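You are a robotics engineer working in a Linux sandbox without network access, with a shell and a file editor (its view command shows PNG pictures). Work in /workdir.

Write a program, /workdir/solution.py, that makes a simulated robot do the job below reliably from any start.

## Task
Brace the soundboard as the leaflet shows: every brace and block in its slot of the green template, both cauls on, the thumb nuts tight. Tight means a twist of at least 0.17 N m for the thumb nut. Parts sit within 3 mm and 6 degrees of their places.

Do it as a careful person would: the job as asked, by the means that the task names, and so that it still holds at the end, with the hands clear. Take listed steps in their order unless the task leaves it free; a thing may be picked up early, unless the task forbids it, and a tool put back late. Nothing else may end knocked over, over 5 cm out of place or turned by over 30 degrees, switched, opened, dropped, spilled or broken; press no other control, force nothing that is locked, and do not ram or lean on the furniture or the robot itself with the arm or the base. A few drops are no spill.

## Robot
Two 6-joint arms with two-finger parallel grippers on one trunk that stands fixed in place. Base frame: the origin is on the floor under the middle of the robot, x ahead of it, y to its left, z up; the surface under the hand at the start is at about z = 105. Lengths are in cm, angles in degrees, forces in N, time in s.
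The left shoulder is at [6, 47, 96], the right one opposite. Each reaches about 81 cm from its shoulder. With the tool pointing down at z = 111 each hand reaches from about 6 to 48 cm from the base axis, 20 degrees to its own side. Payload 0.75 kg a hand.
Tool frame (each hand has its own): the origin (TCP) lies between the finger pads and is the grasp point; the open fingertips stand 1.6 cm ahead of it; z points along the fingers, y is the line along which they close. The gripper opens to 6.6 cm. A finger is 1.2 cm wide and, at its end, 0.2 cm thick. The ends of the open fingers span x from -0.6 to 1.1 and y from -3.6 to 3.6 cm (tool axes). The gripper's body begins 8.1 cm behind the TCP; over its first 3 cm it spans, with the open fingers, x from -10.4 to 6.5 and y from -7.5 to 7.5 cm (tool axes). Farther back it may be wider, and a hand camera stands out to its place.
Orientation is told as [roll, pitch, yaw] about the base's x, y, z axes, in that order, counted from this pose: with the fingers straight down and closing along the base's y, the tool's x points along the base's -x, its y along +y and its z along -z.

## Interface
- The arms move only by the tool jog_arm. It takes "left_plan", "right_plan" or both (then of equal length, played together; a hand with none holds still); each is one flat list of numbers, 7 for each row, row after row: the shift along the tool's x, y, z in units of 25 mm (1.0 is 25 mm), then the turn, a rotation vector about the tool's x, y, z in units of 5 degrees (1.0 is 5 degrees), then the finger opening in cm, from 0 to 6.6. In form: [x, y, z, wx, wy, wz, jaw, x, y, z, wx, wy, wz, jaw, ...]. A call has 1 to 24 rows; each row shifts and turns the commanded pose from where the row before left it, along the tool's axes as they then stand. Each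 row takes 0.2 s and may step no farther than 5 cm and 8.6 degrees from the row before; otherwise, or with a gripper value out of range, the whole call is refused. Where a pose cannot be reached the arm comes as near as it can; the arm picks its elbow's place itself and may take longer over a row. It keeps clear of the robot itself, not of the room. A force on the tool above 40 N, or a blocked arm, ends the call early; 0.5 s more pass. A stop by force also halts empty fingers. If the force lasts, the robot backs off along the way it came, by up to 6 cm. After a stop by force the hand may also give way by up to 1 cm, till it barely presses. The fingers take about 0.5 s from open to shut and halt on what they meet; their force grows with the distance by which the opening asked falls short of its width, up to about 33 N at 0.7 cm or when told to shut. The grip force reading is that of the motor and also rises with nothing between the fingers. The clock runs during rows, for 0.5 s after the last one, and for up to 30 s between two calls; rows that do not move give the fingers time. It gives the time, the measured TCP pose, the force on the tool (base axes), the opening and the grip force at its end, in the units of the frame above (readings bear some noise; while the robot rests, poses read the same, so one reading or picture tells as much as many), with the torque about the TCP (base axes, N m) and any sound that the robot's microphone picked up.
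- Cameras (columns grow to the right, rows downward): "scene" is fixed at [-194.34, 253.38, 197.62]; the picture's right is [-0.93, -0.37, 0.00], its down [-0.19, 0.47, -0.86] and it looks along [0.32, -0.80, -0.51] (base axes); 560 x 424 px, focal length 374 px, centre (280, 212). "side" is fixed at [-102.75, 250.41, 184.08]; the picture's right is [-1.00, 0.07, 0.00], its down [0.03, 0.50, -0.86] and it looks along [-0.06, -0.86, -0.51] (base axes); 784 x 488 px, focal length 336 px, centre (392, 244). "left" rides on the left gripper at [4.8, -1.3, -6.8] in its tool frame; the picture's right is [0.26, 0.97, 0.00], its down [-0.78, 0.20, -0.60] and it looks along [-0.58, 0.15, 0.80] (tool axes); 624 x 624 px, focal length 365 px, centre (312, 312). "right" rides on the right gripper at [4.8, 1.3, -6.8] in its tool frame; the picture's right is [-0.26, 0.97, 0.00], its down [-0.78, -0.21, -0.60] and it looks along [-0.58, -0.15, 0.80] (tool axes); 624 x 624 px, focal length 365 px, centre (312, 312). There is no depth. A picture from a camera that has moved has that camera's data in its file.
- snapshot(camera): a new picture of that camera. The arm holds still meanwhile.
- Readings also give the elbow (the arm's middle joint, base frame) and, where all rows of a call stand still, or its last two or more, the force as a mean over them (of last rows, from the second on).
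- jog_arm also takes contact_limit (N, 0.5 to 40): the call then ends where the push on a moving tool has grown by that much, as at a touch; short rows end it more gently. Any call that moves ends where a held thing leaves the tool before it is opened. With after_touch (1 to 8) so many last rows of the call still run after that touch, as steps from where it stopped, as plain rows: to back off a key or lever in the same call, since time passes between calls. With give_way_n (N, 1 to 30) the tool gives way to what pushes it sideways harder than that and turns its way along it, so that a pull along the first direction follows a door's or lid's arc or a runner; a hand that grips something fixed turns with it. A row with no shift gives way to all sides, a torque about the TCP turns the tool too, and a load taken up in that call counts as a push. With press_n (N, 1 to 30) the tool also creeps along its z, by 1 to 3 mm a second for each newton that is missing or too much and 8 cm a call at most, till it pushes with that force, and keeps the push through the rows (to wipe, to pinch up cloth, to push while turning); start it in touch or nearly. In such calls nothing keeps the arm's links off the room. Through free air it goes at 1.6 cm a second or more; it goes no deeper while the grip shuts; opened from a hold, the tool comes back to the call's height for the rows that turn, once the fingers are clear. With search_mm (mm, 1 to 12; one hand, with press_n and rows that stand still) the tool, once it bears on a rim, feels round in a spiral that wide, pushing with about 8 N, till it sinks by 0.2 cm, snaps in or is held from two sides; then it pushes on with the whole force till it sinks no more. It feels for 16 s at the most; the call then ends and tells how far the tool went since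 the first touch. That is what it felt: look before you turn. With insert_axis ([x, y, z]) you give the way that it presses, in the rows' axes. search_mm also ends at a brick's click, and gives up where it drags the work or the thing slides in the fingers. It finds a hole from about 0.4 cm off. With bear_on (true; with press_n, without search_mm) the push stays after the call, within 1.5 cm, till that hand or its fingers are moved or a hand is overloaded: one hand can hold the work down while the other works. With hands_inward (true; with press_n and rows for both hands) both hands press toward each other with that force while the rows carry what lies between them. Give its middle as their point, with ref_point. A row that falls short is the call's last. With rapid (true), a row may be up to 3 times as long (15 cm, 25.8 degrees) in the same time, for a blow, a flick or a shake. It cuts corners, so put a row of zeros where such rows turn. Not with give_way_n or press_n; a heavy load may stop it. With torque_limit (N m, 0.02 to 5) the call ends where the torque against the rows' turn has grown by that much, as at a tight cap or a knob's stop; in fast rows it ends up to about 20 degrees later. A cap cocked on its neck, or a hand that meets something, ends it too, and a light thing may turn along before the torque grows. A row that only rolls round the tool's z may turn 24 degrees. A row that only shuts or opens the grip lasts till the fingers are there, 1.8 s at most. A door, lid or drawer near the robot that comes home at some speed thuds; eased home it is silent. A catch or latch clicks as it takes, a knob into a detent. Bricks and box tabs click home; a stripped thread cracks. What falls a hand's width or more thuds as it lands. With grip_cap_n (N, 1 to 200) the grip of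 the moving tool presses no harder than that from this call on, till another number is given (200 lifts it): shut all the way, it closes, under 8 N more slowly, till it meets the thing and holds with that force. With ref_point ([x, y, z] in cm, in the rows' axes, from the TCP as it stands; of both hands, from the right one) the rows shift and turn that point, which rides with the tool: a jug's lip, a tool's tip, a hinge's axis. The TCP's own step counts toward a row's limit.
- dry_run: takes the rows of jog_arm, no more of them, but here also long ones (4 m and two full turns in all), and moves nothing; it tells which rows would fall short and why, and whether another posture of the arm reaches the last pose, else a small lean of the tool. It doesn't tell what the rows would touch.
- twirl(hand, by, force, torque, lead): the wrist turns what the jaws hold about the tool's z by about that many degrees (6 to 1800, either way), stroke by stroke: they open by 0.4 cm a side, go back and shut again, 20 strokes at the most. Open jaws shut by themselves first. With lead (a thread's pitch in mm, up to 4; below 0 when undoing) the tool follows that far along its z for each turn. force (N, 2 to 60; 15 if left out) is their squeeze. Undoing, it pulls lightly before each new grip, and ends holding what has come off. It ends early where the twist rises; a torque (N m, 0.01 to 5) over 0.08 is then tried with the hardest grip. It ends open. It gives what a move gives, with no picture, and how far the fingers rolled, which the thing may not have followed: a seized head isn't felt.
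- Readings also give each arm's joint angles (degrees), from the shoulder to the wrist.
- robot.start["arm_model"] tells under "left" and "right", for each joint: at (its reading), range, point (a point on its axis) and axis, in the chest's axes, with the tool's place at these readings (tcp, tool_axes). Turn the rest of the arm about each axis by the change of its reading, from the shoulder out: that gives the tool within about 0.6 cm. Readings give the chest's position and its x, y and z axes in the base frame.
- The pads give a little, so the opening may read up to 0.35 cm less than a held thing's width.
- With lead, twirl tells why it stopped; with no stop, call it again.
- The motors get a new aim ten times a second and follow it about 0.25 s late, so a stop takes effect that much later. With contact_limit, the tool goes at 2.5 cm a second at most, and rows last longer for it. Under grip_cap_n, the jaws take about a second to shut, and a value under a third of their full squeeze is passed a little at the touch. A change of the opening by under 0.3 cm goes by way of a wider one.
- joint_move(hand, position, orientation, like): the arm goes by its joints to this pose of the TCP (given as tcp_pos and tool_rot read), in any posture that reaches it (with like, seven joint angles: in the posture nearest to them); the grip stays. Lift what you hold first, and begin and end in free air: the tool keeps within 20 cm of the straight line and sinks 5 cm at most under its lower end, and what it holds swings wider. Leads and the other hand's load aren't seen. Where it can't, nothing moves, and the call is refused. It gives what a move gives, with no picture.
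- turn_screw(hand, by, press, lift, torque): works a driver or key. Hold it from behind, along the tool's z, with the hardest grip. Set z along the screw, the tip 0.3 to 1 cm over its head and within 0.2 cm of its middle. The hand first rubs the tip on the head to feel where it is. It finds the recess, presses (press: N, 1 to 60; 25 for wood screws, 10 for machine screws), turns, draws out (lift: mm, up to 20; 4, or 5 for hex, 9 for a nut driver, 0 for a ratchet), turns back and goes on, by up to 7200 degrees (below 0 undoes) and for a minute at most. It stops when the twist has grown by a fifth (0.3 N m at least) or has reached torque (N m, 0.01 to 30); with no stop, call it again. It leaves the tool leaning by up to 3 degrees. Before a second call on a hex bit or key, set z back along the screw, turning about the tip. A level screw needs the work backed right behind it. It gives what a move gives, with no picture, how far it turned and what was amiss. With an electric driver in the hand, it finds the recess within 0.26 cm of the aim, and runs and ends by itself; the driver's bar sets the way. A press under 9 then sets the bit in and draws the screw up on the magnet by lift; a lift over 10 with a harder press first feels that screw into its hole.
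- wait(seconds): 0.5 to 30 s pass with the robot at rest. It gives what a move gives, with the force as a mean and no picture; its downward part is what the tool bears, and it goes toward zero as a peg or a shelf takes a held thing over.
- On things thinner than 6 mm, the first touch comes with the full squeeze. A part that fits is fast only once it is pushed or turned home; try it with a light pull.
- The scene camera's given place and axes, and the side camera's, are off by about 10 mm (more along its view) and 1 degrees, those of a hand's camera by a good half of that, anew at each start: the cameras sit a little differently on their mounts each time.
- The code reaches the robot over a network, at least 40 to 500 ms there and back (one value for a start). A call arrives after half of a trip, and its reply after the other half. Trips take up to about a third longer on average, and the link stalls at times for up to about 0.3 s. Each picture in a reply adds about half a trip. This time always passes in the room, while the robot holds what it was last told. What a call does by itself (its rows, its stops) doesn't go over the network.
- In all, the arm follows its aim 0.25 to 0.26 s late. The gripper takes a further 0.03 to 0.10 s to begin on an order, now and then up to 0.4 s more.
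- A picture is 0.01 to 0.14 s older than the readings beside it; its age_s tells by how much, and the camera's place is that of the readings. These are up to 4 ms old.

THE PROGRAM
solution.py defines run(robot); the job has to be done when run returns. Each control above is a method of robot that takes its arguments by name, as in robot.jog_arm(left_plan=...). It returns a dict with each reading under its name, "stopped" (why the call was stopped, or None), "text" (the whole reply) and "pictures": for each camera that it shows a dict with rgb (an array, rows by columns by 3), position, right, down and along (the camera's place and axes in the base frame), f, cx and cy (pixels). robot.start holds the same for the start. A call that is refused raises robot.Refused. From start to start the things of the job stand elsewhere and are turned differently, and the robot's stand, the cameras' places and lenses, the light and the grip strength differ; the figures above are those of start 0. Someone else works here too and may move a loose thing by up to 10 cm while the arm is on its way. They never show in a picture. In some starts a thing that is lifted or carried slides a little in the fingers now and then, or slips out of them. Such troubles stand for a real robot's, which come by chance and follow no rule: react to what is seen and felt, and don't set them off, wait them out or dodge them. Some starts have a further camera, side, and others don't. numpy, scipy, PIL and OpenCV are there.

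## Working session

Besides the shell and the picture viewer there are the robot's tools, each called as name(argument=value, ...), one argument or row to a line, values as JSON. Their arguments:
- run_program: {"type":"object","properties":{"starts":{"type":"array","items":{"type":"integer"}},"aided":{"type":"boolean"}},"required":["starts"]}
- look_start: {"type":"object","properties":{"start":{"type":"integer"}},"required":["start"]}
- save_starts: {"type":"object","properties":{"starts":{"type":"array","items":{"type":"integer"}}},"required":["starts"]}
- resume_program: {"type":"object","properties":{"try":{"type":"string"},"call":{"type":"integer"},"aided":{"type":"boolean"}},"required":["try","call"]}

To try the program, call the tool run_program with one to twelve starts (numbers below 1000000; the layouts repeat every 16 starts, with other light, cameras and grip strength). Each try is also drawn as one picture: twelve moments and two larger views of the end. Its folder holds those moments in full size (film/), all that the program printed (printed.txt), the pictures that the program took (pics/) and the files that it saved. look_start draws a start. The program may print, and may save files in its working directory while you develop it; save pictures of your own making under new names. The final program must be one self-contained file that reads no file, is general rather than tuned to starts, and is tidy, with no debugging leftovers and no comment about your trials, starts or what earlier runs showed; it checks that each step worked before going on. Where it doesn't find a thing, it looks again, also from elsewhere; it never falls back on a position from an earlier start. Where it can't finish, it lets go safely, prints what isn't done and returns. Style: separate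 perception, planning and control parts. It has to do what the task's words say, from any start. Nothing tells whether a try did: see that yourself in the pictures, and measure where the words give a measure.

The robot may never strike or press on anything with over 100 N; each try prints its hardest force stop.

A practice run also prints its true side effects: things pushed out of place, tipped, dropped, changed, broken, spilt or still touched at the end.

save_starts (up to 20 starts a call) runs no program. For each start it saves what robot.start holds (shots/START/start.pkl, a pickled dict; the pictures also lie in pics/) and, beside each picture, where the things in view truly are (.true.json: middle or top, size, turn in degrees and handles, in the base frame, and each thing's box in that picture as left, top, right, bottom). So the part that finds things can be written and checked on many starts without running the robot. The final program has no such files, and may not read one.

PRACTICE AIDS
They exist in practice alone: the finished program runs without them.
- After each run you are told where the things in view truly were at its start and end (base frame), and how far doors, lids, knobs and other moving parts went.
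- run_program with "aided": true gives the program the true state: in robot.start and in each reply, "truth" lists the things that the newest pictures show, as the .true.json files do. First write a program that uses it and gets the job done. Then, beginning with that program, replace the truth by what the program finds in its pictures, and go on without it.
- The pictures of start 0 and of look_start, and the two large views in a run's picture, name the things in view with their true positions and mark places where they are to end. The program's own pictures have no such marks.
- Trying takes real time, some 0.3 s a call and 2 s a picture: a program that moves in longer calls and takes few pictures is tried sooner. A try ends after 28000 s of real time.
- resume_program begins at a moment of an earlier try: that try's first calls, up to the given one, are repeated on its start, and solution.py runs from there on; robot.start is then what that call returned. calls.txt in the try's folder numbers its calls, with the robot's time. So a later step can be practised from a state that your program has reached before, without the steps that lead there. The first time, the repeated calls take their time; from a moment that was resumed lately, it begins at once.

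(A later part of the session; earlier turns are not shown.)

```bash
cd /workdir; ls -la . src dev runs shots | head -120
```

```text
.:
total 44
drwxr-xr-x  9 agent agent 4096 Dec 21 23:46 .
drwxr-xr-x 22 root  root  4096 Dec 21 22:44 ..
drwxr-xr-x  3 agent agent 4096 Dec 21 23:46 dev
drwxr-xr-x  2 agent agent 4096 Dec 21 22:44 pics
drwxr-xr-x 15 agent agent 4096 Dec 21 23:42 runs
drwxr-xr-x 18 agent agent 4096 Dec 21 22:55 shots
-rw-r--r--  1 agent agent 1211 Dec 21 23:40 solution.py
drwxr-xr-x  2 agent agent 4096 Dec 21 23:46 src
drwxr-xr-x  3 agent agent 4096 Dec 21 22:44 start0
drwxr-xr-x  2 agent agent 4096 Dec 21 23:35 tmp

dev:
total 304
drwxr-xr-x 3 agent agent   4096 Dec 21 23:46 .
drwxr-xr-x 9 agent agent   4096 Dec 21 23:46 ..
drwxr-xr-x 2 agent agent   4096 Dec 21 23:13 __pycache__
-rw-r--r-- 1 agent agent 228640 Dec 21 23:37 ba0.pkl
-rw-r--r-- 1 agent agent   6729 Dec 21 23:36 ba0.py
-rw-r--r-- 1 agent agent    623 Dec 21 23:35 ba0.txt
-rw-r--r-- 1 agent agent    168 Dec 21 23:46 core.py
-rw-r--r-- 1 agent agent    756 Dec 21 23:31 err0.py
-rw-r--r-- 1 agent agent   2121 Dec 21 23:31 err1.py
-rw-r--r-- 1 agent agent   2110 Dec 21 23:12 explib.py
-rw-r--r-- 1 agent agent   3223 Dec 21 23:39 fing0.py
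-rw-r--r-- 1 agent agent   1343 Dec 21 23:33 geo1.py
-rw-r--r-- 1 agent agent   3625 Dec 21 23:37 geo2.py
-rw-r--r-- 1 agent agent   1681 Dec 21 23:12 kin.py
-rw-r--r-- 1 agent agent   1028 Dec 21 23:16 logs.py
-rw-r--r-- 1 agent agent    457 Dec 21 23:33 mo.pkl
-rw-r--r-- 1 agent agent    658 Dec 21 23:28 mont.py
-rw-r--r-- 1 agent agent    484 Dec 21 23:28 ortho.py
-rw-r--r-- 1 agent agent   1009 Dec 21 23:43 plt.py
-rw-r--r-- 1 agent agent   1895 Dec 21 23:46 t_cal.py

runs:
total 60
drwxr-xr-x 15 agent agent 4096 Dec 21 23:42 .
drwxr-xr-x  9 agent agent 4096 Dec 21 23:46 ..
drwxr-xr-x  4 agent agent 4096 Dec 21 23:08 002_start0
drwxr-xr-x  3 agent agent 4096 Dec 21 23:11 003_start1
drwxr-xr-x  4 agent agent 4096 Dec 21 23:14 004_start0
drwxr-xr-x  4 agent agent 4096 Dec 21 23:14 004_start1
drwxr-xr-x  4 agent agent 4096 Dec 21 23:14 004_start2
drwxr-xr-x  4 agent agent 4096 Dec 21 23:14 004_start3
drwxr-xr-x  4 agent agent 4096 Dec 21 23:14 004_start4
drwxr-xr-x  4 agent agent 4096 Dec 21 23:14 004_start5
drwxr-xr-x  4 agent agent 4096 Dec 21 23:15 004_start6
drwxr-xr-x  4 agent agent 4096 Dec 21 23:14 004_start7
drwxr-xr-x  4 agent agent 4096 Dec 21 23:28 005_start11
drwxr-xr-x  4 agent agent 4096 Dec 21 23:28 005_start12
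drwxr-xr-x  4 agent agent 4096 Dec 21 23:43 006_start9

shots:
total 72
drwxr-xr-x 18 agent agent 4096 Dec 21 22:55 .
drwxr-xr-x  9 agent agent 4096 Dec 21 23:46 ..
drwxr-xr-x  3 agent agent 4096 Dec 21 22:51 0
drwxr-xr-x  3 agent agent 4096 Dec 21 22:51 1
drwxr-xr-x  3 agent agent 4096 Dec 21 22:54 10
drwxr-xr-x  3 agent agent 4096 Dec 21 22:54 11
drwxr-xr-x  3 agent agent 4096 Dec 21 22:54 12
drwxr-xr-x  3 agent agent 4096 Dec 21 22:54 13
drwxr-xr-x  3 agent agent 4096 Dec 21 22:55 14
drwxr-xr-x  3 agent agent 4096 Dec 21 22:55 15
drwxr-xr-x  3 agent agent 4096 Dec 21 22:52 2
drwxr-xr-x  3 agent agent 4096 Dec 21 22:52 3
drwxr-xr-x  3 agent agent 4096 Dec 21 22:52 4
drwxr-xr-x  3 agent agent 4096 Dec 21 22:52 5
drwxr-xr-x  3 agent agent 4096 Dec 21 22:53 6
drwxr-xr-x  3 agent agent 4096 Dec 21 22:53 7
drwxr-xr-x  3 agent agent 4096 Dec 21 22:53 8
drwxr-xr-x  3 agent agent 4096 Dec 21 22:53 9

src:
total 40
drwxr-xr-x 2 agent agent  4096 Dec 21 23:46 .
drwxr-xr-x 9 agent agent  4096 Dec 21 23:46 ..
-rw-r--r-- 1 agent agent 12136 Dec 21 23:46 a_geometry.py
-rw-r--r-- 1 agent agent 16492 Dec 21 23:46 b_vision.py
```

```bash
cd /workdir; cat src/a_geometry.py
```

```text
"""Braces a guitar soundboard with two arms.

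The program has five parts: geometry (shapes and kinematics), perception (what the hand cameras
show), planning (grasps and paths), control (moving the arms) and the job itself.
Lengths are in cm and angles in degrees. Poses are 4 x 4 matrices in the base frame.
"""
import itertools
from dataclasses import dataclass, field

import cv2
import numpy as np
from scipy.interpolate import CubicSpline
from scipy.ndimage import map_coordinates
from scipy.spatial import ConvexHull
from scipy.spatial.transform import Rotation

# ======================================================================================
# Geometry: poses, solids, the board, the parts and the arms
# ======================================================================================

SIDES = ("left", "right")
SIGN = {"left": 1, "right": -1}
UP = np.array([0.0, 0.0, 1.0])


def other(side):
    return "right" if side == "left" else "left"


def wrap(angle, period=360.0):
    return (angle + period / 2) % period - period / 2


def unit(v):
    return v / np.maximum(np.linalg.norm(v, axis=-1, keepdims=True), 1e-12)


def rot(axis, angle):
    """Rotation matrices about a coordinate axis, for one angle or an array of them."""
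    a = np.radians(angle)
    i, j = (axis + 1) % 3, (axis + 2) % 3
    m = np.zeros(np.shape(a) + (3, 3))
    m[..., axis, axis] = 1
    m[..., i, i] = m[..., j, j] = np.cos(a)
    m[..., j, i] = np.sin(a)
    m[..., i, j] = -np.sin(a)
    return m


def turn(vector):
    return Rotation.from_rotvec(vector, degrees=True).as_matrix()


def turn_vector(matrix):
    return Rotation.from_matrix(matrix).as_rotvec(degrees=True)


def pose(position=(0, 0, 0), rotation=np.eye(3)):
    t = np.zeros(np.broadcast_shapes(np.shape(position)[:-1], np.shape(rotation)[:-2]) + (4, 4))
    t[..., :3, :3], t[..., :3, 3], t[..., 3, 3] = rotation, position, 1
    return t


def flat_pose(x, y, z, yaw):
    return pose((x, y, z), rot(2, yaw))


def inverse(t):
    r = np.swapaxes(t[..., :3, :3], -1, -2)
    return pose(-(r @ t[..., :3, 3:])[..., 0], r)


def carry(t, points):
    return np.asarray(points) @ t[:3, :3].T + t[:3, 3]


def shifted(t, shift):
    """The pose moved along the base's axes."""
    return pose(t[..., :3, 3] + shift, t[..., :3, :3])


def nudged(t, step):
    """The pose shifted by step[:3] and turned by step[3:], in its own axes."""
    return t @ pose(step[..., :3], turn(step[..., 3:]))


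def difference(a, b):
    """The step that nudges pose a onto pose b."""
    d = inverse(a) @ b
    return np.concatenate([d[..., :3, 3], turn_vector(d[..., :3, :3])], axis=-1)


def blend(a, b, share):
    share = np.asarray(share, float)[..., None]
    return nudged(a, share * difference(a, b))


def yaw_of(t):
    return np.degrees(np.arctan2(t[1, 0], t[0, 0]))


def tilt_of(t):
    return np.degrees(np.arccos(np.clip(t[2, 2], -1, 1)))


class Solid:
    """A convex body, given by its corners."""

    def __init__(self, corners, planes=None):
        self.corners = np.asarray(corners, float)
        self.planes = np.unique(ConvexHull(self.corners).equations.round(6), axis=0) if planes is None else planes

    def moved(self, t):
        normals = self.planes[:, :3] @ t[:3, :3].T
        return Solid(carry(t, self.corners), np.c_[normals, self.planes[:, 3] - normals @ t[:3, 3]])

    def clearance(self, points):
        """A lower bound of each point's distance; negative inside."""
        return (points @ self.planes[:, :3].T + self.planes[:, 3]).max(axis=-1)

    def hides(self, eye, points, margin=0.0):
        """Which points lie behind the body, as seen from the eye."""
        start = self.planes[:, :3] @ eye + self.planes[:, 3] - margin
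        rate = (points - eye) @ self.planes[:, :3].T
        rate[np.abs(rate) < 1e-9] = 1e-9
        at = -start / rate
        enter = np.where(rate < 0, at, 0).max(axis=-1)
        leave = np.where(rate > 0, at, 1).min(axis=-1)
        return np.maximum(enter, 0) < np.minimum(leave, 1)


def box(x, y, z):
    return Solid(list(itertools.product(x, y, z)))


def cylinder(radius, bottom, top, centre=(0, 0), facets=24):
    a = np.linspace(0, 2 * np.pi, facets, endpoint=False)
    return Solid([(centre[0] + radius * np.cos(b), centre[1] + radius * np.sin(b), z) for b in a for z in (bottom, top)])


# --- The arms ---------------------------------------------------------------------------

TOOL_DOWN = np.diag([-1.0, 1.0, -1.0])
FLANGE = np.array([[0.0, 0, 1], [0, 1, 0], [-1, 0, 0]])
UPPER_ARM = np.array([6.0, 0.0, 30.0])
FOREARM, HAND = 30.0, 20.0
JOINT_LOW = np.array([-175.0, -104, 13, -175, -105, -175])
JOINT_HIGH = np.array([175.0, 70, 178, 175, 126, 175])
PAD_X, TIP_Z = 0.315, 1.6


def shoulder(side):
    return np.array([6.0, 47.0 * SIGN[side], 96.0])


def arm_chain(side, q):
    """Elbow, wrist and tool pose for joint angles q (..., 6)."""
    s = SIGN[side]
    upper = rot(2, -s * q[..., 0]) @ rot(1, q[..., 1])
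    elbow = shoulder(side) + upper @ UPPER_ARM
    fore = upper @ rot(1, q[..., 2] - 90)
    wrist = elbow + FOREARM * fore[..., 0]
    hand = fore @ rot(0, -s * q[..., 3]) @ rot(1, q[..., 4]) @ rot(0, -s * q[..., 5])
    return elbow, wrist, pose(wrist + HAND * hand[..., 0], hand @ FLANGE)


def forward(side, q):
    return arm_chain(side, q)[2]


def backward(side, t):
    """Joint angles for tool poses, and how much farther the wrist could still reach."""
    s = SIGN[side]
    wrist = t[..., :3, 3] - HAND * t[..., :3, 2] - shoulder(side)
    upper, crook = np.linalg.norm(UPPER_ARM), np.arctan2(UPPER_ARM[0], UPPER_ARM[2])
    distance = np.linalg.norm(wrist, axis=-1)
    bend = np.arccos(np.clip((distance ** 2 - upper ** 2 - FOREARM ** 2) / (2 * upper * FOREARM), -1, 1))
    lean = (np.arctan2(np.hypot(wrist[..., 0], wrist[..., 1]), wrist[..., 2])
            - np.arctan2(FOREARM * np.sin(bend), upper + FOREARM * np.cos(bend)))
    heading = np.arctan2(wrist[..., 1], wrist[..., 0])
    fore = rot(2, np.degrees(heading)) @ rot(1, np.degrees(lean + bend) - 90)
    m = np.swapaxes(fore, -1, -2) @ t[..., :3, :3] @ FLANGE.T
    q = [-s * heading, lean - crook, bend + crook, -s * np.arctan2(m[..., 1, 0], -m[..., 2, 0]),
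         np.arccos(np.clip(m[..., 0, 0], -1, 1)), -s * np.arctan2(m[..., 0, 1], m[..., 0, 2])]
    return np.degrees(np.stack(q, axis=-1)), upper + FOREARM - distance


def jacobian(side, q):
    """How the tool moves (shift, turn; its own axes) for one degree of each joint."""
    return difference(forward(side, q), forward(side, q + 0.01 * np.eye(6))).T / 0.01


def tool_pose(position, yaw=0.0, lean=0.0, roll=0.0):
    """Fingers down, then leaning outward along the yaw direction."""
    return pose(position, rot(2, yaw) @ rot(1, -np.asarray(lean)) @ rot(0, roll) @ TOOL_DOWN)


def camera_mount(side):
    s = SIGN[side]
    axes = np.array([[0.2568 * s, 0.9665, 0], [-0.7749, 0.2060 * s, -0.5975], [-0.5776, 0.1532 * s, 0.8019]])
    return pose((4.775, -1.275 * s, -6.76), Rotation.from_matrix(axes.T).as_matrix())


FINGER_WEDGE = Solid([(0.805, 0, 1.6), (-0.175, 0, 1.6), (0.805, 0.177, 1.6), (-0.175, 0.177, 1.6),
                      (1.45, 0.5, -3.4), (-1.93, 0.5, -3.4), (1.83, 2.38, -3.4), (-1.93, 2.38, -3.4)])
FINGER_ROOT = Solid([(x, y, z) for y in (0.5, 3.0) for x, z in
                     ((1.8, -3.3), (3.0, -4.2), (3.6, -5.5), (3.6, -8.2), (-3.2, -8.2), (-1.95, -3.3))])


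def finger_solids(gap, shape=FINGER_WEDGE):
    """Both fingers in the tool's axes."""
    return [shape.moved(pose((0, s * gap / 2, 0), np.diag([1.0, s, 1.0]))) for s in (1, -1)]


# --- The board and the parts ---------------------------------------------------------------

TABLE_Z, BOARD_Z, FLOOR_Z, TEMPLATE_Z = 80.0, 81.8, 82.16, 82.5
COLLAR_Z, STUD_TOP_Z = 83.7, 86.5
STUDS = [(-13.8, -2.0), (13.8, -2.0), (-13.8, -14.2), (13.8, -14.2)]
SOUND_HOLE = (0.0, -9.0, 3.58)
OUTLINE_RADII = [20.28, 20.32, 20.40, 20.53, 20.68, 20.79, 20.81, 20.71, 20.45, 20.08, 19.57, 18.96, 18.23,
                 17.41, 16.53, 15.59, 14.63, 13.66, 12.80, 12.12, 11.65, 11.42, 11.41, 11.66, 12.27, 13.47,
                 15.29, 17.15, 18.65, 19.77, 20.57, 21.08, 21.33, 21.42, 21.40, 21.34, 21.30]
SLOT_PLAY = (0.16, 0.10)


@dataclass(eq=False)
class Kind:
    """A kind of part. Its own frame lies in the middle of its foot, x along its length."""
    name: str
    family: str
    size: tuple
    count: int = 1
    taper: float = 0.0
    end_height: float = 0.0
    notch: float = 0.0
    solid: Solid = field(init=False)

    def __post_init__(self):
        length, width, height = self.size
        if self.family == "nut":
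            self.solid = cylinder(length / 2, 0, height)
            return
        profile = [(length / 2, 0), (length / 2 - self.taper, height)]
        if self.taper:
            profile.append((length / 2, self.end_height))
        self.solid = Solid([(s * x, y, z) for s in (1, -1) for y in (-width / 2, width / 2) for x, z in profile])


LOWER_CROSS = Kind("lower cross brace", "brace", (27.5, 0.9, 1.6), 1, 5.0, 0.5, 3.25)
UPPER_CROSS = Kind("upper cross brace", "brace", (25.5, 0.9, 1.6), 1, 5.0, 0.5, 2.25)
SHOULDER_BAR = Kind("shoulder bar", "brace", (18.5, 0.9, 1.6), 1, 4.0, 0.5)
LONG_TONE_BAR = Kind("long tone bar", "brace", (15.0, 0.8, 1.3), 1, 4.0, 0.5)
SHORT_TONE_BAR = Kind("short tone bar", "brace", (12.0, 0.8, 1.3), 1, 3.0, 0.5)
FINGER_BRACE = Kind("finger brace", "brace", (6.2, 0.8, 1.3), 2, 1.8, 0.5)
SHORT_BRACE = Kind("short brace", "brace", (4.2, 0.8, 1.3), 4, 1.2, 0.5)
NECK_BLOCK = Kind("neck block", "block", (5.5, 3.0, 6.0))
TAIL_BLOCK = Kind("tail block", "block", (5.0, 1.8, 6.5))
CAUL = Kind("caul", "caul", (31.0, 2.2, 1.4), 2)
NUT = Kind("thumb nut", "nut", (2.5, 2.5, 1.4), 4)
KINDS = [LOWER_CROSS, UPPER_CROSS, SHOULDER_BAR, LONG_TONE_BAR, SHORT_TONE_BAR, FINGER_BRACE, SHORT_BRACE,
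         NECK_BLOCK, TAIL_BLOCK, CAUL, NUT]

# The slots in the board's frame: kind, x, y and direction.
SLOTS = [(LOWER_CROSS, -2.298, 0.298, -45), (UPPER_CROSS, 1.591, -0.409, -135),
         (LONG_TONE_BAR, -1.39, 8.795, -21), (SHORT_TONE_BAR, 2.205, 12.29, -21), (SHOULDER_BAR, 0, -14.2, 0),
         (FINGER_BRACE, 6.364, -2, -45), (FINGER_BRACE, -6.364, -2, 45),
         (SHORT_BRACE, 9.19, 2.243, -45), (SHORT_BRACE, -9.19, 2.243, 45),
         (SHORT_BRACE, 5, -11, 90), (SHORT_BRACE, -5, -11, 90),
         (NECK_BLOCK, 0, -18.3, 0), (TAIL_BLOCK, 0, 17.9, 0)]


def template_outline(step=1.5):
    """Points on the template's outer edge, and their outward normals."""
    radius = CubicSpline(np.linspace(0, 180, len(OUTLINE_RADII)), OUTLINE_RADII, bc_type="clamped")

    def at(a):
        return np.c_[np.sin(np.radians(a)), np.cos(np.radians(a))] * radius(np.abs(a))[:, None]

    a = np.arange(-180 + step / 2, 180, step)
    along = unit(at(a + 0.01) - at(a - 0.01))
    return at(a), np.c_[-along[:, 1], along[:, 0]]


def template_edges():
    """Points on every edge of the template, normals that point into the green, and slot numbers."""
    points, normals = template_outline()
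    points, normals, owner = [points], [-normals], [np.full(len(points), -1)]
    for number, (kind, x, y, yaw) in enumerate(SLOTS):
        play = SLOT_PLAY[::-1] if kind.family == "block" else SLOT_PLAY
        half = (np.array(kind.size[:2]) + play) / 2
        for axis, s in itertools.product((0, 1), (1, -1)):
            span = half[1 - axis] - 0.25
            local = np.zeros((max(3, int(span / 0.2)), 2))
            local[:, axis], local[:, 1 - axis] = s * half[axis], np.linspace(-span, span, len(local))
            world = local @ rot(2, yaw)[:2, :2].T + (x, y)
            world = world[np.linalg.norm(world - (0, -2), axis=1) > 1.2]
            points.append(world)
            normals.append(np.tile(s * rot(2, yaw)[:2, axis], (len(world), 1)))
            owner.append(np.full(len(world), number))
    return np.vstack(points), np.vstack(normals), np.concatenate(owner)


STUD_SOLIDS = [s for c in STUDS for s in (cylinder(0.75, BOARD_Z, COLLAR_Z, c, 8), cylinder(0.3, COLLAR_Z, STUD_TOP_Z, c, 8))]
BOARD_SOLID = box((-16.8, 16.8), (-22.9, 22.1), (TABLE_Z, BOARD_Z))
```

```bash
cd /workdir; cat src/b_vision.py
```

```text
# ======================================================================================
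# Perception: fitting known shapes to the edges in a picture
# ======================================================================================

class View:
    """One picture of a hand camera, with the arm's state when it was taken."""

    def __init__(self, side, picture, joints, gap):
        self.side, self.joints, self.gap = side, joints, gap
        self.rgb = np.asarray(picture["rgb"])
        self.focal = picture["f"]
        self.centre = np.array([picture["cx"], picture["cy"]])
        self.size = np.array(self.rgb.shape[1::-1])
        self.camera = self.tool = None
        self.fingers = []

    def locate(self, camera, mount):
        self.camera, self.tool = camera, camera @ inverse(mount)
        self.fingers = [s.moved(self.tool) for shape in (FINGER_WEDGE, FINGER_ROOT) for s in finger_solids(self.gap, shape)]

    def project(self, points, camera=None):
        camera = self.camera if camera is None else camera
        local = (points - camera[:3, 3]) @ camera[:3, :3]
        return self.centre + self.focal * local[..., :2] / np.maximum(local[..., 2:], 0.05)

    def rays(self, pixels, camera=None):
        camera = self.camera if camera is None else camera
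        flat = (np.asarray(pixels) - self.centre) / self.focal
        return np.concatenate([flat, np.ones_like(flat[..., :1])], axis=-1) @ camera[:3, :3].T

    def on_plane(self, pixels, height, camera=None):
        camera = self.camera if camera is None else camera
        rays = self.rays(pixels, camera)
        return camera[:3, 3] + rays * (height - camera[2, 3]) / np.minimum(rays[..., 2:], -0.02)

    def in_frame(self, pixels, border=3):
        return ((pixels > border) & (pixels < self.size - border)).all(axis=-1)

    def sees(self, points, solids=(), margin=0.12):
        """Which points are in the picture and hidden neither by the fingers nor by the solids."""
        seen = self.in_frame(self.project(points))
        for solid in (*self.fingers, *solids):
            seen[seen] = ~solid.hides(self.camera[:3, 3], points[seen], margin)
        return seen

    def finger_mask(self, margin=0.15, cell=4):
        columns, rows = np.meshgrid(*(np.arange(cell / 2, n, cell) for n in self.size))
        far = self.camera[:3, 3] + 15 * self.rays(np.c_[columns.ravel(), rows.ravel()])
        hidden = np.any([s.hides(self.camera[:3, 3], far, margin) for s in self.fingers], axis=0)
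        return cv2.resize(hidden.reshape(rows.shape).astype(np.uint8), tuple(self.size), interpolation=cv2.INTER_NEAREST) > 0

    def channels(self, blur=0.0):
        image = self.rgb.astype(np.float32)
        return cv2.split(cv2.GaussianBlur(image, (0, 0), blur) if blur else image)

    def green(self):
        r, g, b = self.channels(1.0)
        return (g > 1.2 * r + 4) & (g > 0.92 * b)


def sample(image, pixels):
    return map_coordinates(image, [pixels[..., 1] - 0.5, pixels[..., 0] - 0.5], order=1, mode="nearest")


def find_steps(image, pixels, normals, reach):
    """Along each normal, where the image falls most steeply, and by how much per pixel."""
    offsets = np.arange(-np.ceil(reach) - 1.5, np.ceil(reach) + 1.51, 0.5)
    profile = sample(image, pixels[:, None] + normals[:, None] * offsets[:, None])
    fall = profile[:, :-2] - profile[:, 2:]
    fall = (fall[:, :-2] + 2 * fall[:, 1:-1] + fall[:, 2:]) / 4
    offsets = offsets[2:-2]
    best = (fall * (1 - 0.3 * (offsets / (reach + 1)) ** 2))[:, 1:-1].argmax(axis=1) + 1
    a, b, c = (fall[np.arange(len(best)), best + k] for k in (-1, 0, 1))
    found = offsets[best] + 0.25 * np.clip((a - c) / np.minimum(a - 2 * b + c, -1e-6), -1, 1)
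    return pixels + normals * found[:, None], np.where((b >= a) & (b >= c), b, 0)


def outline_points(view, corners, spacing, camera=None, wanted=None):
    """Points on the outline of a convex body as the camera sees it, with outward normals in the picture."""
    pixels = view.project(corners, camera)
    ring = cv2.convexHull(pixels.astype(np.float32), returnPoints=False)[:, 0]
    points, normals = [np.zeros((0, 3))], [np.zeros((0, 2))]
    for i, j in zip(ring, np.roll(ring, -1)):
        edge = pixels[j] - pixels[i]
        length = np.linalg.norm(edge)
        if length < 2 or (wanted and not wanted(i, j)):
            continue
        normal = np.array([edge[1], -edge[0]]) / length
        normal *= np.sign(normal @ (pixels[i] - pixels[ring].mean(axis=0)))
        count = int(np.clip(max(length / spacing, min(3, length / 3)), 1, 80))
        inset = min(0.5, 2.0 / length)
        share = inset + (1 - 2 * inset) * (np.arange(count) + 0.5) / count
        points.append(corners[i] + share[:, None] * (corners[j] - corners[i]))
        normals.append(np.tile(normal, (count, 1)))
    return np.vstack(points), np.vstack(normals)


def robust_fit(misfit, start, scale, prior=None, rounds=4):
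    """Least squares that shrugs off outliers. The prior is an information matrix about zero.

    Gives the values, the information that the data hold about them, and the final misfits.
    """
    x = np.array(start, float)
    prior = 1e-6 * np.eye(len(x)) if prior is None else prior
    for _ in range(rounds):
        r = misfit(x)
        slope = np.array([misfit(x + 1e-3 * e) - r for e in np.eye(len(x))]).T / 1e-3
        weight = 1 / (1 + (r / scale) ** 2) / scale ** 2
        information = slope.T @ (slope * weight[:, None])
        x -= np.linalg.solve(information + prior, slope.T @ (r * weight) + prior @ x)
    return x, information, misfit(x)


def prior_of(*spreads):
    return np.diag(1.0 / np.square(np.hstack(spreads)))


TEMPLATE_EDGES = template_edges()
MAP_SCALE, MAP_HALF = 10, 45


def outline_distance_map():
    """Distance to the template's outer edge on a grid in the board's frame; negative inside."""
    inside = np.zeros((2 * MAP_HALF * MAP_SCALE,) * 2, np.uint8)
    cv2.fillPoly(inside, [np.round((template_outline()[0] + MAP_HALF) * MAP_SCALE - 0.5).astype(np.int32)], 1)
    return (cv2.distanceTransform(1 - inside, cv2.DIST_L2, 5) - cv2.distanceTransform(inside, cv2.DIST_L2, 5)) / MAP_SCALE


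OUTLINE_DISTANCE = outline_distance_map()


def green_patches(view):
    """The large green areas of a picture, with their slots closed, and where the fingers are."""
    r, g, b = view.channels(1.0)
    green = view.green()
    dark = cv2.morphologyEx(((np.maximum(r, b) < 80) & ~green).astype(np.uint8), cv2.MORPH_OPEN, np.ones((11, 11)))
    fingers = cv2.dilate(dark & view.finger_mask(1.2), np.ones((15, 15))) > 0
    solid = cv2.morphologyEx((green & ~fingers).astype(np.uint8), cv2.MORPH_OPEN, np.ones((5, 5)))
    count, labels, stats, _ = cv2.connectedComponentsWithStats(solid)
    areas = stats[1:, cv2.CC_STAT_AREA]
    large = np.isin(labels, 1 + np.flatnonzero(areas > max(1500, 0.1 * areas.max(initial=0))))
    return cv2.morphologyEx(large.astype(np.uint8), cv2.MORPH_CLOSE, np.ones((15, 15))), fingers


def spot_board(view):
    """A rough pose of the board from the green in one picture, or None."""
    patches, fingers = green_patches(view)
    rows, columns = np.mgrid[4:view.size[1]:8, 4:view.size[0]:8].reshape(2, -1)
    ground = view.on_plane(np.c_[columns, rows], TEMPLATE_Z)[:, :2]
    usable = ~fingers[rows, columns] & (np.linalg.norm(ground - (55, 0), axis=1) < 50)
    ground, green = ground[usable], patches[rows, columns][usable] > 0
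    if green.sum() < 150:
        return None
    best, steps = (-np.inf, None), np.arange(-14, 14.1, 2.0)
    places = ground[green].mean(axis=0) + np.array(list(itertools.product(steps, steps)))
    for yaw in range(-180, 180, 10):
        local = (ground - places[:, None]) @ rot(2, yaw)[:2, :2]
        depth = np.clip(sample(OUTLINE_DISTANCE, (local + MAP_HALF) * MAP_SCALE), -2, 2)
        score = (depth * np.where(green, -1, 1)).mean(axis=1)
        if score.max() > best[0]:
            best = score.max(), flat_pose(*places[score.argmax()], 0, yaw)
    return best[1]


def align_outline(view, camera, prior):
    """Brings the camera (in the board's frame) near its true pose by the green's outer edge."""
    patches, fingers = green_patches(view)
    contours = cv2.findContours(patches, cv2.RETR_EXTERNAL, cv2.CHAIN_APPROX_NONE)[0]
    if not contours:
        return camera
    pixels = np.vstack(contours)[::4, 0]
    near_finger = cv2.dilate(fingers.astype(np.uint8), np.ones((9, 9)))[pixels[:, 1], pixels[:, 0]] > 0
    pixels = pixels[view.in_frame(pixels, 10) & ~near_finger] + 0.5
    if len(pixels) < 30:
        return camera

    def misfit(step):
        ground = view.on_plane(pixels, TEMPLATE_Z, nudged(camera, step))
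        return sample(OUTLINE_DISTANCE, (ground[:, :2] + MAP_HALF) * MAP_SCALE)

    step = np.zeros(6)
    for scale in (2.0, 1.0, 0.5, 0.25):
        step = robust_fit(misfit, step, scale, prior * 10, 5)[0]
    return nudged(camera, step)


@dataclass
class Sighting:
    """A camera pose measured against the board or against the fingers."""
    side: str
    joints: np.ndarray
    camera: np.ndarray
    covariance: np.ndarray
    on_board: bool


def fit_camera(view, camera, edges, image, reaches, prior, least):
    """Moves a camera pose till known edges lie on the picture's; edges(camera) gives points and normals."""
    step = np.zeros(6)
    for reach in reaches:
        now = nudged(camera, step)
        points, normals = edges(now)
        if len(points) < least:
            return None
        found, strength = find_steps(image, view.project(points, now), normals, reach)
        clear = strength > 5
        if clear.sum() < least:
            return None
        points, normals, found = points[clear], normals[clear], found[clear]
        step, information, left = robust_fit(
            lambda s: ((view.project(points, nudged(camera, s)) - found) * normals).sum(axis=1),
            step, max(0.4, reach / 5), prior, 3)
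    if (np.abs(left) < 0.7).sum() < max(least, 0.6 * len(clear)):
        return None
    return nudged(camera, step), np.linalg.inv(information / 8 + 1e-3 * np.eye(6))


def sight_board(view, board, solids, filled, prior, rough=False):
    """The camera's pose in the board's frame, from the edges of the template."""
    camera = inverse(board) @ view.camera
    mount = inverse(view.tool) @ view.camera
    if rough:
        camera = align_outline(view, camera, prior)
    flat, inward, owner = TEMPLATE_EDGES
    free = ~np.isin(owner, filled)
    flat, inward = flat[free], np.c_[inward[free], np.zeros(free.sum())]
    fingers = [s.moved(inverse(view.camera)) for s in view.fingers]
    solids = [s.moved(inverse(board)) for s in solids] + STUD_SOLIDS

    def edges(now):
        wall_seen = ((now[:2, 3] - flat) * inward[:, :2]).sum(axis=1) < 0
        points = np.c_[flat, np.where(wall_seen, FLOOR_Z, TEMPLATE_Z)]
        pixels = view.project(points, now)
        along = view.project(points + 0.05 * np.cross(UP, inward), now) - pixels
        normals = unit(np.c_[-along[:, 1], along[:, 0]])
        across = ((view.project(points + 0.5 * inward, now) - pixels) * normals).sum(axis=1)
        sight = unit(points - now[:3, 3])
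        hidden_width = (TEMPLATE_Z - FLOOR_Z) * np.abs((sight * inward).sum(axis=1) / sight[:, 2])
        use = view.in_frame(pixels, 8) & (np.abs(across) > 2.5) & (hidden_width < 0.6)
        for solid in solids + [s.moved(now) for s in fingers]:
            use[use] = ~solid.hides(now[:3, 3], points[use], 0.2)
        return points[use], (normals * np.sign(across)[:, None])[use]

    reaches = (14, 9, 6, 4, 2.5, 2) if rough else (7, 4, 2.5, 2)
    fit = fit_camera(view, camera, edges, view.channels()[0], reaches, prior, 40)
    return fit and Sighting(view.side, view.joints, *fit, True)


def sight_fingers(view, mount, rough=False):
    """The camera's pose in the tool's frame, from the outlines of the empty fingers."""
    def edges(now):
        found = [outline_points(view, s.corners, 8, now, lambda i, j: min(i, j) < 4) for s in finger_solids(view.gap)]
        points, normals = (np.vstack(x) for x in zip(*found))
        use = (points[:, 2] > -1.9) & view.in_frame(view.project(points, now), 8)
        return points[use], -normals[use]

    brightness = 60 * np.log(view.rgb.max(axis=2).astype(np.float32) + 25)
    if rough:
        shifts = np.array(list(itertools.product(np.arange(-1.8, 1.81, 0.3), repeat=3)))
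        smooth = cv2.GaussianBlur(np.minimum(brightness, 300), (0, 0), 4)
        points, normals = edges(mount)
        pixels = view.project(points - shifts[:, None], mount)
        contrast = sample(smooth, pixels - 8 * normals) - sample(smooth, pixels + 8 * normals)
        mount = shifted(mount, shifts[np.clip(contrast, -30, 30).mean(axis=1).argmax()])
    reaches = (20, 12, 8, 5, 3, 2) if rough else (5, 3, 2)
    fit = fit_camera(view, mount, edges, brightness, reaches, prior_of([0.8] * 3, [0.5] * 3), 25)
    return fit and Sighting(view.side, view.joints, *fit, False)


class Calibration:
    """Where the hands, their cameras and the board truly are.

    Each arm has six joint offsets, a shift of its base and six errors of its camera's mount.
    """
    SPREAD = np.array([1, 1, 1, 4, 4, 4] + [1.0] * 3 + [0.6] * 6)
    BOARD_NOISE = np.diag(np.square([0.03] * 3 + [0.05] * 3))
    FINGER_NOISE = np.diag(np.square([0.03] * 3 + [0.15, 0.15, 0.08]))

    def __init__(self):
        self.values = np.zeros(33)
        self.board_guess = np.eye(4)
        self.sightings = []
        self.spread = np.concatenate([self.SPREAD, self.SPREAD, [10, 10, 15]])
        self.covariance = np.diag(self.spread ** 2)
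        self.nominal_mounts = {side: camera_mount(side) for side in SIDES}

    def errors(self, side, values=None):
        values = self.values if values is None else values
        return values[:15] if side == "left" else values[15:30]

    def board(self, values=None):
        x, y, yaw = (self.values if values is None else values)[30:]
        return self.board_guess @ flat_pose(x, y, 0, yaw)

    def mount(self, side, values=None):
        return nudged(self.nominal_mounts[side], self.errors(side, values)[9:])

    def tool(self, side, joints, values=None):
        errors = self.errors(side, values)
        return shifted(forward(side, joints + errors[:6]), errors[6:9])

    def camera(self, side, joints, values=None):
        return self.tool(side, joints, values) @ self.mount(side, values)

    def joints_for(self, side, tool):
        """The readings at which the tool truly has this pose, and the reach that is left."""
        errors = self.errors(side)
        joints, spare = backward(side, shifted(tool, -errors[6:9]))
        return joints - errors[:6], spare

    def camera_prior(self, side, joints):
        """Information about the camera's pose against the board before a new picture is used."""
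        def seen(values):
            return inverse(self.board(values)) @ self.camera(side, joints, values)

        slope = difference(seen(self.values), np.array([seen(self.values + 1e-3 * e) for e in np.eye(33)])).T / 1e-3
        return np.linalg.inv(slope @ self.covariance @ slope.T + 25 * self.BOARD_NOISE)

    def add(self, sighting):
        self.sightings.append(sighting)
        groups = []
        for side, on_board in itertools.product(SIDES, (True, False)):
            own = [s for s in self.sightings if s.side == side and s.on_board == on_board]
            if own:
                noise = self.BOARD_NOISE if on_board else self.FINGER_NOISE
                whiten = np.linalg.inv(np.linalg.cholesky(np.array([s.covariance + noise for s in own])))
                groups.append((side, on_board, np.array([s.joints for s in own]), np.array([s.camera for s in own]), whiten))

        def misfit(values):
            parts = []
            for side, on_board, joints, cameras, whiten in groups:
                model = inverse(self.board(values)) @ self.camera(side, joints, values) if on_board else self.mount(side, values)
                parts.append((whiten @ difference(cameras, model)[..., None]).ravel())
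            return np.concatenate(parts)

        prior = prior_of(self.spread)
        if len(self.sightings) < 30:
            self.values = robust_fit(lambda v: misfit(v) / 30, self.values, 1.0, prior / 900, 2)[0]
        self.values, information, self.left = robust_fit(lambda v: misfit(v) / 2.5, self.values, 1.0, prior / 6.25, 3)
        self.covariance = np.linalg.inv(6.25 * information + prior)
```

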